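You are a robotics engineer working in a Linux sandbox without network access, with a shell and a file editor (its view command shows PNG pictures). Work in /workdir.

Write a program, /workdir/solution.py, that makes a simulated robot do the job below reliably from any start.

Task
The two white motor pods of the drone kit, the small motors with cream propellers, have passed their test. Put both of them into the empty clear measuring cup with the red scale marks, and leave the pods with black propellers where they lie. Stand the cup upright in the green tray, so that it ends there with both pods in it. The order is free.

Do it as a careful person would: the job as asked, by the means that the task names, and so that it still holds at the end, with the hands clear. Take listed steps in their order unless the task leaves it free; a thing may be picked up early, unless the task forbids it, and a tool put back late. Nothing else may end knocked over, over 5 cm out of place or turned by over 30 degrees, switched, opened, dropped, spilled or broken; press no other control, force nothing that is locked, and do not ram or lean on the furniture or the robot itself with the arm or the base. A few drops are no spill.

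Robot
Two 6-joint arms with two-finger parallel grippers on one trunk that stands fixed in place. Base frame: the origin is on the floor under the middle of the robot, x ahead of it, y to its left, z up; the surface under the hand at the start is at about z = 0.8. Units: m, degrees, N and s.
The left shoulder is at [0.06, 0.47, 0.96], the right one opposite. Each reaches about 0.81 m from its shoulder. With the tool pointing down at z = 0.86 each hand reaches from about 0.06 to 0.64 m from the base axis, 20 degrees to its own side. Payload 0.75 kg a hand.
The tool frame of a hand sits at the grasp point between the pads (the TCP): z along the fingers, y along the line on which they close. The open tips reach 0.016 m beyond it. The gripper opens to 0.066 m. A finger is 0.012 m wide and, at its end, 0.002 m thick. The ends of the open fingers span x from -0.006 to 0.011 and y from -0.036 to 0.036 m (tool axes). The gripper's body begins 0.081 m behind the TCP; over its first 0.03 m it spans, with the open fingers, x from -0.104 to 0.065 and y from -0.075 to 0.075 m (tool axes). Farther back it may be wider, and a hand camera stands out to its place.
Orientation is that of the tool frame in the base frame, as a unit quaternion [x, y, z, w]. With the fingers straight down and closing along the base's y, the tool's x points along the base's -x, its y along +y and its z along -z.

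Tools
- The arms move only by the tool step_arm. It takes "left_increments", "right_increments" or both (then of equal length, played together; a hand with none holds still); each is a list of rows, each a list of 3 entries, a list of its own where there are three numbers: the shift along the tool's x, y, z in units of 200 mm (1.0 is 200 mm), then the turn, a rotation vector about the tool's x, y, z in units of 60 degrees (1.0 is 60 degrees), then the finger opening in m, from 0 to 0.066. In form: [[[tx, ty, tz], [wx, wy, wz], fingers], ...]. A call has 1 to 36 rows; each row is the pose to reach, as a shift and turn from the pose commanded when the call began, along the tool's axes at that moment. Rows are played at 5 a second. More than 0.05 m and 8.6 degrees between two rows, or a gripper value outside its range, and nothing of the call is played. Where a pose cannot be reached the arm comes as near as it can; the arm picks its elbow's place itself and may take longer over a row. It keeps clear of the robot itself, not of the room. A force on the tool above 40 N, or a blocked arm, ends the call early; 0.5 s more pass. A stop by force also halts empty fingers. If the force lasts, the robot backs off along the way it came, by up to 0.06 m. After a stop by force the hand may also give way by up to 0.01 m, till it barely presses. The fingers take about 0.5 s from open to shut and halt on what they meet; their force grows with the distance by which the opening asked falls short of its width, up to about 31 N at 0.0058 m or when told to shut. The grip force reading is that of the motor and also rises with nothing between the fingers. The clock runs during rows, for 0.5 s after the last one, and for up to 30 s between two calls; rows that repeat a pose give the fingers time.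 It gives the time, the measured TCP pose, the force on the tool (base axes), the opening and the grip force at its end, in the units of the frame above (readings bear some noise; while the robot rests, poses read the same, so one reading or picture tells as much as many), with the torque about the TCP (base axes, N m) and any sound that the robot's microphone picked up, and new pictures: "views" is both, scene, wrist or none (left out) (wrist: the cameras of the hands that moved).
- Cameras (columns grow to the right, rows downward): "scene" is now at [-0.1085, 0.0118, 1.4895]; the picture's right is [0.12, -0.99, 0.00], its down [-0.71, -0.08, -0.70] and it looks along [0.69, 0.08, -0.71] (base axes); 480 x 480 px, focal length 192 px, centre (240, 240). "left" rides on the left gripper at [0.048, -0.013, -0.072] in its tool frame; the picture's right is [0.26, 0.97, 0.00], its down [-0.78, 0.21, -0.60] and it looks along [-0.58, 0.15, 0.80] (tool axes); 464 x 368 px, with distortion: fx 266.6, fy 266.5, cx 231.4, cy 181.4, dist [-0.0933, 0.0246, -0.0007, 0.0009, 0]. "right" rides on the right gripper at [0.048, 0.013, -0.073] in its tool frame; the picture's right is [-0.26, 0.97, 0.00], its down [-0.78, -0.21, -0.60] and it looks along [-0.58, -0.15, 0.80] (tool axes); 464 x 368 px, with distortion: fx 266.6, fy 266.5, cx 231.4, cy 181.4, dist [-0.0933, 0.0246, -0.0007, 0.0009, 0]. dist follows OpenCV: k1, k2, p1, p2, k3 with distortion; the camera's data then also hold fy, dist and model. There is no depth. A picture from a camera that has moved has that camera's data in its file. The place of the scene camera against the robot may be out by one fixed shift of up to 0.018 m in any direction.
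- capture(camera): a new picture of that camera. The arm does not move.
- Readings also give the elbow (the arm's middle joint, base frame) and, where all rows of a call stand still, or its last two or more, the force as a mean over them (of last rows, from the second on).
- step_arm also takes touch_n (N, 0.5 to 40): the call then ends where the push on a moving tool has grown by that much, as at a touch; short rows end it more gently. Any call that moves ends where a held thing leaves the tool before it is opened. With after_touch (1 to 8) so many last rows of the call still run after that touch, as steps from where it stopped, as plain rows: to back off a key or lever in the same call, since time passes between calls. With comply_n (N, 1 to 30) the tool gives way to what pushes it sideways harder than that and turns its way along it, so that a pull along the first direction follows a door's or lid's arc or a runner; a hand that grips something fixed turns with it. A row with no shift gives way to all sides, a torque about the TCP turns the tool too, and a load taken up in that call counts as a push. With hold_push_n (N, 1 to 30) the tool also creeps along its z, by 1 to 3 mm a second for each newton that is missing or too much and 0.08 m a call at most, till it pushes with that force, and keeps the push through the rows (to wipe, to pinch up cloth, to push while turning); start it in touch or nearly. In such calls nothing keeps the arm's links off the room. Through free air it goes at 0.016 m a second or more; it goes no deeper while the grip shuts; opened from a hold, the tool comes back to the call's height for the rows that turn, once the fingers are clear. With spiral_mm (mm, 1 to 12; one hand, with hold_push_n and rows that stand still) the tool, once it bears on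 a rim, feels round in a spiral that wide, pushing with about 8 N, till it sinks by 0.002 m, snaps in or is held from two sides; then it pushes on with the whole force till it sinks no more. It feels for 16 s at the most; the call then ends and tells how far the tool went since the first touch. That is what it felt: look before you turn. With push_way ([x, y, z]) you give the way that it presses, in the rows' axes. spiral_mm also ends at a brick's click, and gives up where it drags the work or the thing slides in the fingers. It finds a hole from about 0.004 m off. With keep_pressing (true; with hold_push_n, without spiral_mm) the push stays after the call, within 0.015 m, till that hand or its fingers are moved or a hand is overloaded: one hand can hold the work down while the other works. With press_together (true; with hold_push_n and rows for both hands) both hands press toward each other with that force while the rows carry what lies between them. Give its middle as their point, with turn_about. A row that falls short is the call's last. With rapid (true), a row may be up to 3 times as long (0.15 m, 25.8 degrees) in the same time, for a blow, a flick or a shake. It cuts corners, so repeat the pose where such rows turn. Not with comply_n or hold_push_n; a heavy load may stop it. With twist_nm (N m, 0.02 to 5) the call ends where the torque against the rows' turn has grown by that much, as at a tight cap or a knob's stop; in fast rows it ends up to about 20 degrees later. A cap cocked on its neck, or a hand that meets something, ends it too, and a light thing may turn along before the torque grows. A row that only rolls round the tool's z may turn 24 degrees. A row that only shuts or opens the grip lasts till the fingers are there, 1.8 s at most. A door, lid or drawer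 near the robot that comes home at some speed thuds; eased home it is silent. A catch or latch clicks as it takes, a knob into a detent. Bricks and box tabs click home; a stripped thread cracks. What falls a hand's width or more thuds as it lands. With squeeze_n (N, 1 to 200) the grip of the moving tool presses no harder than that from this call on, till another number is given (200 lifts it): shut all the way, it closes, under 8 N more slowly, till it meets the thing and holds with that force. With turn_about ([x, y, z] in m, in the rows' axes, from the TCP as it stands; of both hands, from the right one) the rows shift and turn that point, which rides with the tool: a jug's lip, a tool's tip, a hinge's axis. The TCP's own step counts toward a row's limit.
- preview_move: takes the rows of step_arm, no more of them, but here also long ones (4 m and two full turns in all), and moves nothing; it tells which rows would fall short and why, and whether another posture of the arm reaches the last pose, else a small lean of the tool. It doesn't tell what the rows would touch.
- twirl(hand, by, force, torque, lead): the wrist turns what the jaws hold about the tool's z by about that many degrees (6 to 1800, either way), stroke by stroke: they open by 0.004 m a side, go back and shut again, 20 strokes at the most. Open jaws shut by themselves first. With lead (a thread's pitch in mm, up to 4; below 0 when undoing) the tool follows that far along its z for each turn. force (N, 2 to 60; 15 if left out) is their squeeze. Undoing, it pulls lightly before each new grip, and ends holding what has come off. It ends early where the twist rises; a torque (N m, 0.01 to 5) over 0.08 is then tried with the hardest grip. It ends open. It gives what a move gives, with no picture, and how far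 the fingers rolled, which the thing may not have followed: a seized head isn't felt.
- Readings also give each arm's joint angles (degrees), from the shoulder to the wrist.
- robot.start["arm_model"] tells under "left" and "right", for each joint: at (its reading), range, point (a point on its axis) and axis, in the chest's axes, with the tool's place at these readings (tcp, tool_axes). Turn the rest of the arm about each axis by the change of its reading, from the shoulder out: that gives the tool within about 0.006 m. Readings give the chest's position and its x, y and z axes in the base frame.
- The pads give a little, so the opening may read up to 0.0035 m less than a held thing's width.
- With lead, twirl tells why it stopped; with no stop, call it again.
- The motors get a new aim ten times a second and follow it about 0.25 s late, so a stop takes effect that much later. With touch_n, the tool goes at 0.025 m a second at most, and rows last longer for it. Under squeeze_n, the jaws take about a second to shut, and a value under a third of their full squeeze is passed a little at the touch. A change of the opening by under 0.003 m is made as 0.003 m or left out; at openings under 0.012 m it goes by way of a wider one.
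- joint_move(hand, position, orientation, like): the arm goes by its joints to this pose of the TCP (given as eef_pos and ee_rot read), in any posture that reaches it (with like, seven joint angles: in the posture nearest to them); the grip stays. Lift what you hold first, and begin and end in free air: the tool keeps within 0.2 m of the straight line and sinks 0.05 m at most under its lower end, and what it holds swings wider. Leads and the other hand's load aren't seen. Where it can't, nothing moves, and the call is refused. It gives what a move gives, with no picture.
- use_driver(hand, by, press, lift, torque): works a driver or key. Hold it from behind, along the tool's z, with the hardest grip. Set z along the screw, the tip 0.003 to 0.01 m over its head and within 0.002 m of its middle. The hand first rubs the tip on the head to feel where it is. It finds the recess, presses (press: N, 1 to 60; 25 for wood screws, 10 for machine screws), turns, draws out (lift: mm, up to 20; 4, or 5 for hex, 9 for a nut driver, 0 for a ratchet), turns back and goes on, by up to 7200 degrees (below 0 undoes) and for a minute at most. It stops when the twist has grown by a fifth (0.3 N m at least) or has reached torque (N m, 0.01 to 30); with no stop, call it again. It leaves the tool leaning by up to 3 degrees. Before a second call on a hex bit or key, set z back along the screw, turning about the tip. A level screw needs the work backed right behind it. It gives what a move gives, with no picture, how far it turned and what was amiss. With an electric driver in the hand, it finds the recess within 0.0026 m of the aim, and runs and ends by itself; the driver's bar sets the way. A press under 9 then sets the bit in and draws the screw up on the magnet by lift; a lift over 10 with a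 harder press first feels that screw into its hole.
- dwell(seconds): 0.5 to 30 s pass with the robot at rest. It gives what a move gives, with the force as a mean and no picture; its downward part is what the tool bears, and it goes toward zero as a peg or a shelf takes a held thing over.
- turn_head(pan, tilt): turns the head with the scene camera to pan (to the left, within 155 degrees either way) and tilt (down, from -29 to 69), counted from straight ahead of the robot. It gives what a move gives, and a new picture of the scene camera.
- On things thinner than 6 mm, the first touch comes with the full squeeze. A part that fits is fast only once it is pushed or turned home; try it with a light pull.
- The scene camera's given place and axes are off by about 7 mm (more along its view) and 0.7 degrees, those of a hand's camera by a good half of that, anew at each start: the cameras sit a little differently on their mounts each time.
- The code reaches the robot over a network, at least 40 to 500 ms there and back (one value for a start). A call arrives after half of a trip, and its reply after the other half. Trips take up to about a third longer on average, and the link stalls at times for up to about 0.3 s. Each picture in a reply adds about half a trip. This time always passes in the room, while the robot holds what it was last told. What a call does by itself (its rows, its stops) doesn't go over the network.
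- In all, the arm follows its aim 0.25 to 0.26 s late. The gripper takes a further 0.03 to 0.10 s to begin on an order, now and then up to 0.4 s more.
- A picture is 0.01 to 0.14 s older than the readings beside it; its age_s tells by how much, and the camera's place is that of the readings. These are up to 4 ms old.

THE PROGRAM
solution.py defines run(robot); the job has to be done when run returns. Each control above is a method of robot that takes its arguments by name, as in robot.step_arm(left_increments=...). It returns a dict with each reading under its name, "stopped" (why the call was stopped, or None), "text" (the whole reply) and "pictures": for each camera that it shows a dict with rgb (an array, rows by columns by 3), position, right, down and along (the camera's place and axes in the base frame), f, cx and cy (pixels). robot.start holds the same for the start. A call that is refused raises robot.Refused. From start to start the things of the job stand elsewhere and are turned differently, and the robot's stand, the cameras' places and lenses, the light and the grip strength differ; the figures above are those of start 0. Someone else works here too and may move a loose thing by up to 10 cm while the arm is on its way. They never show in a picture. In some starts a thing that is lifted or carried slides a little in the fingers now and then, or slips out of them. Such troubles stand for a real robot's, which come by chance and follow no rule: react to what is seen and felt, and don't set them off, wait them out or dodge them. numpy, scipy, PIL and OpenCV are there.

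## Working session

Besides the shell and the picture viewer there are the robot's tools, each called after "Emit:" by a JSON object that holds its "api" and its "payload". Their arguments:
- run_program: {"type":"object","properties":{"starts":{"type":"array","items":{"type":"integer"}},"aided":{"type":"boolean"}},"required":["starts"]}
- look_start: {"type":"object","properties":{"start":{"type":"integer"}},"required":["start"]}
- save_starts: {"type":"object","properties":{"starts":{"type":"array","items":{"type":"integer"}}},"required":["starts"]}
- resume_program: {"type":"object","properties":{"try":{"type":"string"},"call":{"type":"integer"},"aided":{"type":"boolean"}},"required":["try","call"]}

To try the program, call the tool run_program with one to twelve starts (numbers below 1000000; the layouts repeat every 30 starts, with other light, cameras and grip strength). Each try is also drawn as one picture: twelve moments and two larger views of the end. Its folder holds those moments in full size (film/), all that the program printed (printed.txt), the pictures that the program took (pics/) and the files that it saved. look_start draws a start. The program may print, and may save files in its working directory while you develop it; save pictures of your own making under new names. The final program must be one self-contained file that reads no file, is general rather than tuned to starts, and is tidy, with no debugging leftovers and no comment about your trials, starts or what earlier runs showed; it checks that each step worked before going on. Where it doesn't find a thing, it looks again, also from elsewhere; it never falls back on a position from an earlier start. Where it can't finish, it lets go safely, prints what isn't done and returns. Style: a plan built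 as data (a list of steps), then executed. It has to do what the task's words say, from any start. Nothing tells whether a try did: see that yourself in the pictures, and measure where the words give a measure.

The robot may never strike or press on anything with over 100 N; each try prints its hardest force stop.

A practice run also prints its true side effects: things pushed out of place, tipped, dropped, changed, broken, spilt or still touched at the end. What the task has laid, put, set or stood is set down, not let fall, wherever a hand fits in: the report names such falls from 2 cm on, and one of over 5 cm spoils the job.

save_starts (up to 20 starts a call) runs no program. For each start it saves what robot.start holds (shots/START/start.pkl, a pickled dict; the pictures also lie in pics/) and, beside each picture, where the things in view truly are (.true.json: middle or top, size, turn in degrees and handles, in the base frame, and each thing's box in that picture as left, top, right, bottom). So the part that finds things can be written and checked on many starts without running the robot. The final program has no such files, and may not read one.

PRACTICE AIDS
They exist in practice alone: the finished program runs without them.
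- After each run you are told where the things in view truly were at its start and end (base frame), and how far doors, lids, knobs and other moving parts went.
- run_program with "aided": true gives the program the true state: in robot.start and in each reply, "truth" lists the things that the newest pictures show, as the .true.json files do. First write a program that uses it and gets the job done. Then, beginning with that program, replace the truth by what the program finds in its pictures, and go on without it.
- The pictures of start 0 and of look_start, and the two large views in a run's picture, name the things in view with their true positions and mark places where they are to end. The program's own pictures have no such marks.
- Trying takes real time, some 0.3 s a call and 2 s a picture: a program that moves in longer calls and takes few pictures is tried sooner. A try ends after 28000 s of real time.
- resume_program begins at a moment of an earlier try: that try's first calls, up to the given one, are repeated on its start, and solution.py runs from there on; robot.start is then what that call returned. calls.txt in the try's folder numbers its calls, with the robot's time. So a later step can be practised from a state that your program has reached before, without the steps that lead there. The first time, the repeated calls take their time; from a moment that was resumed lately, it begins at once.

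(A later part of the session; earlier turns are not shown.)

Emit:
{"api": "run_program", "payload": {"starts": [100,104,105,106,114,115,116]}}

```text
start 100: the program ran to its end; ended at 505 s after 198 calls; force stops 0; side effects: none; picture: runs/043_start100/film.png
truly, at the start (base frame, m): white clockwise motor pod middle [0.654, 0.069, 0.82], turned 2.0 degrees; measuring cup middle [0.414, 0.01, 0.84], turned -49.0 degrees; white clockwise motor pod middle [0.578, 0.002, 0.816], turned -63.0 degrees; green pass tray top [0.267, -0.1, 0.803], turned 13.0 degrees; pass tray middle [0.267, -0.1, 0.811], turned 13.0 degrees; torn arm card middle [0.516, 0.628, 0.801], turned -96.0 degrees; arm card middle [0.532, -0.125, 0.801], turned -88.0 degrees; zip bag middle [0.508, 0.018, 0.803], its own corners [[0.462, 0.05, 0.804], [0.458, -0.008, 0.805], [0.552, -0.014, 0.802], [0.556, 0.044, 0.805]], 100% lying open; charging lead middle [0.507, 0.02, 0.801]; USB plug middle [0.518, 0.024, 0.803], turned -124.0 degrees; reject tray middle [0.64, 0.8, 0.811], turned -90.0 degrees; propeller middle [0.586, 0.023, 0.821], turned to 0.0 degrees (shut 0.0, open 360.0); arm card middle [0.497, 0.134, 0.804], turned 177.0 degrees
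truly, at the end (base frame, m): white clockwise motor pod middle [0.262, -0.115, 0.881], turned -87.0 degrees; measuring cup middle [0.268, -0.1, 0.844], turned -49.0 degrees; white clockwise motor pod middle [0.274, -0.101, 0.865], turned -107.0 degrees; green pass tray top [0.267, -0.1, 0.803], turned 13.0 degrees; flight hub middle [0.55, 0.35, 0.809], turned -90.0 degrees; guide cover middle [0.56, 0.14, 0.803], turned to -0.0 degrees (shut 0.0, open 178.0); arm card middle [0.597, 0.142, 0.804], turned -180.0 degrees; arm card middle [0.497, 0.134, 0.804], turned 177.0 degrees; arm card middle [0.591, 0.131, 0.806], turned 180.0 degrees; mixing pot middle [0.7, 0.2, 0.82], turned -90.0 degrees; charger mode slider middle [0.602, -0.466, 0.838], slid to 0.0 (shut 0.0, open 0.032); throttle dial middle [0.6, -0.32, 0.852], turned to 0.0 degrees (shut 0.0, open 120.0); flight cell middle [0.518, -0.446, 0.804], turned -7.0 degrees; flight cell middle [0.51, -0.502, 0.804], turned 6.0 degrees; charger start key middle [0.603, -0.536, 0.833], slid to -0.0 (shut 0.0, open 0.002); black anticlockwise motor pod middle [0.589, 0.066, 0.821], turned 87.0 degrees
truly, parts that move: propeller turns from 0 (shut) to 360 (open) degrees: 0 at the start, 0 to 7.1 on the way, 0 at the end; throttle dial turns from 0 (shut) to 120 (open) degrees: 0 at the start, 0 to 0 on the way, 0 at the end; thrust stand switch turns from 0 (shut) to 24 (open) degrees: 0 at the start, 0 to 0 on the way, 0 at the end; guide cover turns from 0 (shut) to 178 (open) degrees: -0 at the start, -0 to -0 on the way, -0 at the end; hub power key slides from 0 (shut) to 2 (open) mm: -0 at the start, -0 to -0 on the way, -0 at the end; charger mode slider slides from 0 (shut) to 32 (open) mm: 0 at the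 start, 0 to 0 on the way, 0 at the end; propeller turns from 0 (shut) to 360 (open) degrees: 0 at the start, 0 to 0 on the way, 0 at the end; propeller turns from 0 (shut) to 360 (open) degrees: 1.3 at the start, 1.3 to 1.3 on the way, 1.3 at the end
Both white pods are in the cup, and the cup stands in the tray.

start 104: the program ran to its end; ended at 480 s after 173 calls; force stops 1, the hardest at 40 N; side effects: none; picture: runs/043_start104/film.png
truly, at the start (base frame, m): white clockwise motor pod middle [0.704, 0.169, 0.82], turned 2.0 degrees; measuring cup middle [0.443, 0.131, 0.84], turned -124.0 degrees; white clockwise motor pod middle [0.628, 0.102, 0.816], turned -63.0 degrees; green pass tray top [0.306, 0.015, 0.803], turned -145.0 degrees; pass tray middle [0.306, 0.015, 0.811], turned -145.0 degrees; arm card middle [0.582, -0.025, 0.801], turned -88.0 degrees; zip bag middle [0.558, 0.118, 0.803], its own corners [[0.512, 0.15, 0.804], [0.508, 0.092, 0.805], [0.602, 0.086, 0.802], [0.606, 0.144, 0.805]], 100% lying open; charging lead middle [0.557, 0.12, 0.801]; USB plug middle [0.568, 0.124, 0.803], turned -124.0 degrees; arm card middle [0.547, 0.234, 0.804], turned 177.0 degrees
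truly, at the end (base frame, m): white clockwise motor pod middle [0.31, 0.018, 0.873], turned 172.0 degrees; measuring cup middle [0.306, 0.015, 0.844], turned -124.0 degrees; white clockwise motor pod middle [0.301, 0.019, 0.865], turned -122.0 degrees; green pass tray top [0.306, 0.015, 0.803], turned -145.0 degrees; arm card middle [0.547, 0.234, 0.804], turned 177.0 degrees; guide cover middle [0.61, 0.24, 0.803], turned to -0.0 degrees (shut 0.0, open 178.0); arm card middle [0.641, 0.231, 0.806], turned 180.0 degrees; arm card middle [0.647, 0.242, 0.804], turned -180.0 degrees; flight cell middle [0.56, -0.402, 0.804], turned 6.0 degrees; charger mode slider middle [0.652, -0.366, 0.838], slid to 0.0 (shut 0.0, open 0.032); flight cell middle [0.568, -0.458, 0.804], turned 19.0 degrees; black anticlockwise motor pod middle [0.639, 0.166, 0.821], turned 87.0 degrees; flight cell middle [0.56, -0.514, 0.804], turned 32.0 degrees; flight cell middle [0.568, -0.346, 0.804], turned -7.0 degrees; zip bag middle [0.558, 0.118, 0.803], its own corners [[0.512, 0.15, 0.804], [0.508, 0.092, 0.805], [0.602, 0.086, 0.804], [0.606, 0.144, 0.805]], 100% lying open; flight hub middle [0.6, 0.45, 0.809], turned -90.0 degrees
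truly, parts that move: charger mode slider slides from 0 (shut) to 32 (open) mm: 0 at the start, 0 to 0 on the way, 0 at the end; throttle dial turns from 0 (shut) to 120 (open) degrees: 0 at the start, 0 to 0 on the way, 0 at the end; guide cover turns from 0 (shut) to 178 (open) degrees: -0 at the start, -0 to -0 on the way, -0 at the end; propeller turns from 0 (shut) to 360 (open) degrees: 1.3 at the start, 1.3 to 1.3 on the way, 1.3 at the end; propeller turns from 0 (shut) to 360 (open) degrees: 0 at the start, 0 to 0 on the way, 0 at the end; hub power key slides from 0 (shut) to 2 (open) mm: -0 at the start, -0 to -0 on the way, -0 at the end; propeller turns from 0 (shut) to 360 (open) degrees: 1.3 at the start, -0.1 to 12 on the way, 0 at the end; charger start key slides from 0 (shut) to 2 (open) mm: -0 at the start, -0 to -0 on the way, -0 at the end
Both white pods are in the cup, and the cup stands in the tray.

start 105: the program ran to its end; ended at 485 s after 182 calls; force stops 0; side effects: none; picture: runs/043_start105/film.png
truly, at the start (base frame, m): white clockwise motor pod middle [0.654, 0.119, 0.82], turned 2.0 degrees; measuring cup middle [0.397, -0.015, 0.84], turned -100.0 degrees; white clockwise motor pod middle [0.578, 0.052, 0.816], turned -63.0 degrees; green pass tray top [0.356, -0.193, 0.803], turned -28.0 degrees; pass tray middle [0.356, -0.193, 0.811], turned -28.0 degrees; torn arm card middle [0.516, 0.678, 0.801], turned -96.0 degrees; arm card middle [0.532, -0.075, 0.801], turned -88.0 degrees; throttle dial middle [0.6, -0.27, 0.852], turned to 0.0 degrees (shut 0.0, open 120.0); remote throttle middle [0.642, 0.602, 0.836], slid to 0.0 (shut 0.0, open 0.036); zip bag middle [0.508, 0.068, 0.803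], its own corners [[0.462, 0.1, 0.804], [0.458, 0.042, 0.805], [0.552, 0.036, 0.802], [0.556, 0.094, 0.805]], 100% lying open; thrust stand middle [0.63, -0.23, 0.846], turned -90.0 degrees; remote power key middle [0.643, 0.548, 0.831], slid to -0.0 (shut 0.0, open 0.002); reject tray middle [0.64, 0.85, 0.811], turned -90.0 degrees; thrust stand switch middle [0.666, -0.182, 0.841], turned to 0.0 degrees (shut 0.0, open 24.0); bench remote middle [0.679, 0.56, 0.814], turned -90.0 degrees; drone canopy middle [0.618, 0.011, 0.809], turned -90.0 degrees
truly, at the end (base frame, m): white clockwise motor pod middle [0.356, -0.197, 0.877], turned -112.0 degrees; measuring cup middle [0.355, -0.193, 0.844], turned -99.0 degrees; white clockwise motor pod middle [0.348, -0.189, 0.865], turned -126.0 degrees; green pass tray top [0.356, -0.193, 0.803], turned -28.0 degrees; flight hub middle [0.55, 0.4, 0.809], turned -90.0 degrees; guide cover middle [0.56, 0.19, 0.803], turned to -0.0 degrees (shut 0.0, open 178.0); build guide middle [0.56, 0.19, 0.802], turned -87.0 degrees; arm card middle [0.597, 0.192, 0.804], turned -180.0 degrees; arm card middle [0.591, 0.181, 0.806], turned 180.0 degrees; arm card middle [0.497, 0.184, 0.804], turned 177.0 degrees; charger mode slider middle [0.602, -0.416, 0.838], slid to 0.0 (shut 0.0, open 0.032); flight cell middle [0.51, -0.452, 0.804], turned 6.0 degrees; mixing pot middle [0.7, 0.25, 0.82], turned -90.0 degrees; flight cell middle [0.518, -0.396, 0.804], turned -7.0 degrees; charger start key middle [0.603, -0.486, 0.833], slid to -0.0 (shut 0.0, open 0.002); flight cell middle [0.518, -0.508, 0.804], turned 19.0 degrees
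truly, parts that move: throttle dial turns from 0 (shut) to 120 (open) degrees: 0 at the start, 0 to 0 on the way, 0 at the end; remote throttle slides from 0 (shut) to 36 (open) mm: 0 at the start, 0 to 0 on the way, 0 at the end; remote power key slides from 0 (shut) to 2 (open) mm: -0 at the start, -0 to -0 on the way, -0 at the end; thrust stand switch turns from 0 (shut) to 24 (open) degrees: 0 at the start, 0 to 0 on the way, 0 at the end; guide cover turns from 0 (shut) to 178 (open) degrees: -0 at the start, -0 to -0 on the way, -0 at the end; propeller turns from 0 (shut) to 360 (open) degrees: 1.3 at the start, 1.3 to 1.3 on the way, 1.3 at the end; propeller turns from 0 (shut) to 360 (open) degrees: 0 at the start, 0 to 0 on the way, 0 at the end; charger mode slider slides from 0 (shut) to 32 (open) mm: 0 at the start, 0 to 0 on the way, 0 at the end
Both white pods are in the cup, and the cup stands in the tray.

start 106: the program ran to its end; ended at 681 s after 246 calls; force stops 0; side effects: none; picture: runs/043_start106/film.png
truly, at the start (base frame, m): white clockwise motor pod middle [0.704, 0.119, 0.82], turned 2.0 degrees; measuring cup middle [0.307, -0.01, 0.84], turned 87.0 degrees; white clockwise motor pod middle [0.628, 0.052, 0.816], turned -63.0 degrees; green pass tray top [0.463, -0.077, 0.803], turned -174.0 degrees; arm card middle [0.547, 0.184, 0.804], turned 177.0 degrees; pass tray middle [0.463, -0.077, 0.811], turned -174.0 degrees; micro plug middle [0.528, 0.056, 0.802], turned -93.0 degrees; zip bag middle [0.558, 0.068, 0.803], its own corners [[0.512, 0.1, 0.804], [0.508, 0.042, 0.805], [0.602, 0.036, 0.802], [0.606, 0.094, 0.805]], 100% lying open; charging lead middle [0.557, 0.07, 0.801]; USB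 plug middle [0.568, 0.074, 0.803], turned -124.0 degrees; guide cover middle [0.61, 0.191, 0.803], turned to -0.0 degrees (shut 0.0, open 178.0); build guide middle [0.61, 0.191, 0.802], turned -86.0 degrees; black anticlockwise motor pod middle [0.639, 0.116, 0.821], turned 87.0 degrees; propeller middle [0.636, 0.073, 0.821], turned to 0.0 degrees (shut 0.0, open 360.0); arm card middle [0.641, 0.181, 0.806], turned 180.0 degrees; hub power key middle [0.573, 0.373, 0.806], slid to -0.0 (shut 0.0, open 0.002)
truly, at the end (base frame, m): white clockwise motor pod middle [0.463, -0.08, 0.874], turned -133.0 degrees; measuring cup middle [0.462, -0.082, 0.844], turned 67.0 degrees; white clockwise motor pod middle [0.456, -0.081, 0.865], turned -93.0 degrees; green pass tray top [0.463, -0.077, 0.803], turned -174.0 degrees; arm card middle [0.547, 0.184, 0.804], turned 177.0 degrees; flight hub middle [0.6, 0.4, 0.809], turned -90.0 degrees; guide cover middle [0.61, 0.191, 0.803], turned to -0.0 degrees (shut 0.0, open 178.0); arm card middle [0.641, 0.181, 0.806], turned 180.0 degrees; mixing pot middle [0.75, 0.25, 0.82], turned -90.0 degrees; flight cell middle [0.56, -0.452, 0.804], turned 6.0 degrees; flight cell middle [0.568, -0.396, 0.804], turned -7.0 degrees; charger mode slider middle [0.652, -0.416, 0.838], slid to 0.0 (shut 0.0, open 0.032); flight cell middle [0.568, -0.508, 0.804], turned 19.0 degrees; charger start key middle [0.653, -0.486, 0.833], slid to -0.0 (shut 0.0, open 0.002); flight cell middle [0.56, -0.564, 0.804], turned 32.0 degrees; throttle dial middle [0.65, -0.27, 0.852], turned to 0.0 degrees (shut 0.0, open 120.0)
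truly, parts that move: guide cover turns from 0 (shut) to 178 (open) degrees: -0 at the start, -0 to -0 on the way, -0 at the end; propeller turns from 0 (shut) to 360 (open) degrees: 0 at the start, -0.2 to 15.6 on the way, 15.6 at the end; hub power key slides from 0 (shut) to 2 (open) mm: -0 at the start, -0 to -0 on the way, -0 at the end; charger mode slider slides from 0 (shut) to 32 (open) mm: 0 at the start, 0 to 0 on the way, 0 at the end; throttle dial turns from 0 (shut) to 120 (open) degrees: 0 at the start, 0 to 0 on the way, 0 at the end; propeller turns from 0 (shut) to 360 (open) degrees: 1.3 at the start, 1.3 to 1.3 on the way, 1.3 at the end; propeller turns from 0 (shut) to 360 (open) degrees: 0 at the start, 0 to 0 on the way, 0 at the end; propeller turns from 0 (shut) to 360 (open) degrees: 0 at the start, 0 to 0 on the way, 0 at the end
Trying to take hold of the cup: the cup may have been moved.
Trying to take hold of the cup: the cup may have been moved.
Trying to find the cup and see what is in it: the cup has been moved.
Both white pods are in the cup, and the cup stands in the tray.

start 114: the program ran to its end; ended at 674 s after 287 calls; force stops 0; side effects: none; picture: runs/043_start114/film.png
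truly, at the start (base frame, m): white clockwise motor pod middle [0.654, 0.119, 0.82], turned 2.0 degrees; measuring cup middle [0.26, 0.048, 0.84], turned 147.0 degrees; white clockwise motor pod middle [0.578, 0.052, 0.816], turned -63.0 degrees; green pass tray top [0.267, -0.111, 0.803], turned 45.0 degrees; pass tray middle [0.267, -0.111, 0.811], turned 45.0 degrees; arm card middle [0.497, 0.184, 0.804], turned 177.0 degrees; arm card middle [0.532, -0.075, 0.801], turned -88.0 degrees; zip bag middle [0.508, 0.068, 0.803], its own corners [[0.462, 0.1, 0.804], [0.458, 0.042, 0.805], [0.552, 0.036, 0.802], [0.556, 0.094, 0.805]], 100% lying open; charging lead middle [0.507, 0.07, 0.801]; USB plug middle [0.518, 0.074, 0.803], turned -124.0 degrees; guide cover middle [0.56, 0.19, 0.803], turned to -0.0 degrees (shut 0.0, open 178.0); build guide middle [0.56, 0.19, 0.802], turned -86.0 degrees; parts list middle [0.565, 0.189, 0.8], its own corners [[0.487, 0.237, 0.8], [0.494, 0.13, 0.8], [0.644, 0.14, 0.8], [0.636, 0.248, 0.8]], 100% lying open; black anticlockwise motor pod middle [0.589, 0.116, 0.821], turned 87.0 degrees; propeller middle [0.586, 0.073, 0.821], turned to 0.0 degrees (shut 0.0, open 360.0); arm card middle [0.591, 0.181, 0.806], turned 180.0 degrees
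truly, at the end (base frame, m): white clockwise motor pod middle [0.26, -0.125, 0.881], turned -98.0 degrees; measuring cup middle [0.27, -0.112, 0.844], turned 146.0 degrees; white clockwise motor pod middle [0.275, -0.115, 0.865], turned -122.0 degrees; green pass tray top [0.267, -0.111, 0.803], turned 45.0 degrees; flight hub middle [0.55, 0.4, 0.809], turned -90.0 degrees; guide cover middle [0.56, 0.19, 0.803], turned to -0.0 degrees (shut 0.0, open 178.0); charger mode slider middle [0.602, -0.416, 0.838], slid to 0.0 (shut 0.0, open 0.032); arm card middle [0.591, 0.181, 0.806], turned 180.0 degrees; arm card middle [0.497, 0.184, 0.804], turned 177.0 degrees; charger start key middle [0.603, -0.486, 0.833], slid to -0.0 (shut 0.0, open 0.002); mixing pot middle [0.7, 0.25, 0.82], turned -90.0 degrees; flight cell middle [0.51, -0.452, 0.804], turned 6.0 degrees; flight cell middle [0.518, -0.396, 0.804], turned -7.0 degrees; flight cell middle [0.518, -0.508, 0.804], turned 19.0 degrees; cell charger middle [0.64, -0.45, 0.817], turned -90.0 degrees; flight cell middle [0.51, -0.564, 0.804], turned 32.0 degrees
truly, parts that move: guide cover turns from 0 (shut) to 178 (open) degrees: -0 at the start, -0 to -0 on the way, -0 at the end; propeller turns from 0 (shut) to 360 (open) degrees: 0 at the start, 0 to 4.8 on the way, 0.1 at the end; throttle dial turns from 0 (shut) to 120 (open) degrees: 0 at the start, 0 to 0 on the way, 0 at the end; thrust stand switch turns from 0 (shut) to 24 (open) degrees: 0 at the start, 0 to 0 on the way, 0 at the end; hub power key slides from 0 (shut) to 2 (open) mm: -0 at the start, -0 to -0 on the way, -0 at the end; charger mode slider slides from 0 (shut) to 32 (open) mm: 0 at the start, 0 to 0 on the way, 0 at the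 end; propeller turns from 0 (shut) to 360 (open) degrees: 0 at the start, 0 to 0 on the way, 0 at the end; propeller turns from 0 (shut) to 360 (open) degrees: 1.3 at the start, 1.3 to 1.3 on the way, 1.3 at the end
Both white pods are in the cup, and the cup stands in the tray.

start 115: the program ran to its end; ended at 653 s after 262 calls; force stops 0; side effects: none; picture: runs/043_start115/film.png
truly, at the start (base frame, m): white clockwise motor pod middle [0.654, 0.119, 0.82], turned 2.0 degrees; measuring cup middle [0.301, 0.2, 0.84], turned -101.0 degrees; white clockwise motor pod middle [0.578, 0.052, 0.816], turned -63.0 degrees; green pass tray top [0.31, -0.197, 0.803], turned 133.0 degrees; pass tray middle [0.31, -0.197, 0.811], turned 133.0 degrees; arm card middle [0.497, 0.184, 0.804], turned 177.0 degrees; arm card middle [0.532, -0.075, 0.801], turned -88.0 degrees; zip bag middle [0.508, 0.068, 0.803], its own corners [[0.462, 0.1, 0.804], [0.458, 0.042, 0.805], [0.552, 0.036, 0.802], [0.556, 0.094, 0.805]], 100% lying open; charging lead middle [0.507, 0.07, 0.801]; USB plug middle [0.518, 0.074, 0.803], turned -124.0 degrees; guide cover middle [0.56, 0.19, 0.803], turned to -0.0 degrees (shut 0.0, open 178.0); build guide middle [0.56, 0.19, 0.802], turned -86.0 degrees; propeller middle [0.586, 0.073, 0.821], turned to 0.0 degrees (shut 0.0, open 360.0); black anticlockwise motor pod middle [0.589, 0.116, 0.821], turned 87.0 degrees; arm card middle [0.591, 0.181, 0.806], turned 180.0 degrees; arm card middle [0.597, 0.192, 0.804], turned -180.0 degrees
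truly, at the end (base frame, m): white clockwise motor pod middle [0.308, -0.201, 0.874], turned -156.0 degrees; measuring cup middle [0.307, -0.2, 0.844], turned -91.0 degrees; white clockwise motor pod middle [0.302, -0.197, 0.865], turned -118.0 degrees; green pass tray top [0.31, -0.197, 0.803], turned 133.0 degrees; charger mode slider middle [0.602, -0.416, 0.838], slid to 0.0 (shut 0.0, open 0.032); charger start key middle [0.603, -0.486, 0.833], slid to -0.0 (shut 0.0, open 0.002); guide cover middle [0.56, 0.19, 0.803], turned to -0.0 degrees (shut 0.0, open 178.0); flight hub middle [0.55, 0.4, 0.809], turned -90.0 degrees; arm card middle [0.597, 0.192, 0.804], turned -180.0 degrees; flight cell middle [0.51, -0.452, 0.804], turned 6.0 degrees; flight cell middle [0.518, -0.396, 0.804], turned -7.0 degrees; arm card middle [0.591, 0.181, 0.806], turned 180.0 degrees; arm card middle [0.497, 0.184, 0.804], turned 177.0 degrees; cell charger middle [0.64, -0.45, 0.817], turned -90.0 degrees; throttle dial middle [0.6, -0.27, 0.852], turned to 0.0 degrees (shut 0.0, open 120.0); flight cell middle [0.518, -0.508, 0.804], turned 19.0 degrees
truly, parts that move: guide cover turns from 0 (shut) to 178 (open) degrees: -0 at the start, -0 to -0 on the way, -0 at the end; propeller turns from 0 (shut) to 360 (open) degrees: 0 at the start, 0 to 7 on the way, -0 at the end; throttle dial turns from 0 (shut) to 120 (open) degrees: 0 at the start, 0 to 0 on the way, 0 at the end; thrust stand switch turns from 0 (shut) to 24 (open) degrees: 0 at the start, 0 to 0 on the way, 0 at the end; hub power key slides from 0 (shut) to 2 (open) mm: -0 at the start, -0 to -0 on the way, -0 at the end; charger mode slider slides from 0 (shut) to 32 (open) mm: 0 at the start, 0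 to 0 on the way, 0 at the end; bottom third parts cabinet drawer slides from 0 (shut) to 125 (open) mm: 0 at the start, 0 to 0 on the way, 0 at the end; propeller turns from 0 (shut) to 360 (open) degrees: 0 at the start, 0 to 0 on the way, 0 at the end
Trying to take hold of the cup: the cup may have been moved.
Trying to take hold of the cup: the fingers missed the cup.
Trying to find the cup and see what is in it: the cup has been moved.
Trying to put it into the cup: the cup may have been moved.
Both white pods are in the cup, and the cup stands in the tray.

start 116: the program ran to its end; ended at 534 s after 202 calls; force stops 0; side effects: none; picture: runs/043_start116/film.png
truly, at the start (base frame, m): measuring cup middle [0.408, 0.08, 0.84], turned -124.0 degrees; white clockwise motor pod middle [0.578, 0.052, 0.816], turned -63.0 degrees; green pass tray top [0.332, -0.057, 0.803], turned -167.0 degrees; pass tray middle [0.332, -0.057, 0.811], turned -167.0 degrees; arm card middle [0.532, -0.075, 0.801], turned -88.0 degrees; torn arm card middle [0.516, 0.678, 0.801], turned -96.0 degrees; zip bag middle [0.508, 0.068, 0.803], its own corners [[0.462, 0.1, 0.804], [0.458, 0.042, 0.805], [0.552, 0.036, 0.802], [0.556, 0.094, 0.805]], 100% lying open; propeller middle [0.586, 0.073, 0.821], turned to 0.0 degrees (shut 0.0, open 360.0); arm card middle [0.497, 0.184, 0.804], turned 177.0 degrees; drone canopy middle [0.618, 0.011, 0.809], turned -90.0 degrees; throttle dial middle [0.6, -0.27, 0.852], turned to 0.0 degrees (shut 0.0, open 120.0)
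truly, at the end (base frame, m): white clockwise motor pod middle [0.332, -0.055, 0.874], turned -161.0 degrees; measuring cup middle [0.332, -0.053, 0.844], turned -128.0 degrees; white clockwise motor pod middle [0.326, -0.05, 0.866], turned -121.0 degrees; green pass tray top [0.332, -0.057, 0.803], turned -167.0 degrees; charger mode slider middle [0.602, -0.416, 0.838], slid to 0.0 (shut 0.0, open 0.032); guide cover middle [0.56, 0.19, 0.803], turned to -0.0 degrees (shut 0.0, open 178.0); arm card middle [0.597, 0.192, 0.804], turned -180.0 degrees; flight hub middle [0.55, 0.4, 0.809], turned -90.0 degrees; arm card middle [0.591, 0.181, 0.806], turned 180.0 degrees; arm card middle [0.497, 0.184, 0.804], turned 177.0 degrees; charger start key middle [0.603, -0.486, 0.833], slid to -0.0 (shut 0.0, open 0.002); flight cell middle [0.51, -0.452, 0.804], turned 6.0 degrees; mixing pot middle [0.7, 0.25, 0.82], turned -90.0 degrees; flight cell middle [0.518, -0.396, 0.804], turned -7.0 degrees; flight cell middle [0.518, -0.508, 0.804], turned 19.0 degrees; cell charger middle [0.64, -0.45, 0.817], turned -90.0 degrees
truly, parts that move: propeller turns from 0 (shut) to 360 (open) degrees: 0 at the start, -0.8 to 18.7 on the way, -0.8 at the end; throttle dial turns from 0 (shut) to 120 (open) degrees: 0 at the start, 0 to 0 on the way, 0 at the end; thrust stand switch turns from 0 (shut) to 24 (open) degrees: 0 at the start, 0 to 0 on the way, 0 at the end; guide cover turns from 0 (shut) to 178 (open) degrees: -0 at the start, -0 to -0 on the way, -0 at the end; charger mode slider slides from 0 (shut) to 32 (open) mm: 0 at the start, 0 to 0 on the way, 0 at the end; hub power key slides from 0 (shut) to 2 (open) mm: -0 at the start, -0 to -0 on the way,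 -0 at the end; propeller turns from 0 (shut) to 360 (open) degrees: 0 at the start, 0 to 0 on the way, 0 at the end; propeller turns from 0 (shut) to 360 (open) degrees: 1.3 at the start, 1.3 to 1.3 on the way, 1.3 at the end
Both white pods are in the cup, and the cup stands in the tray.
```

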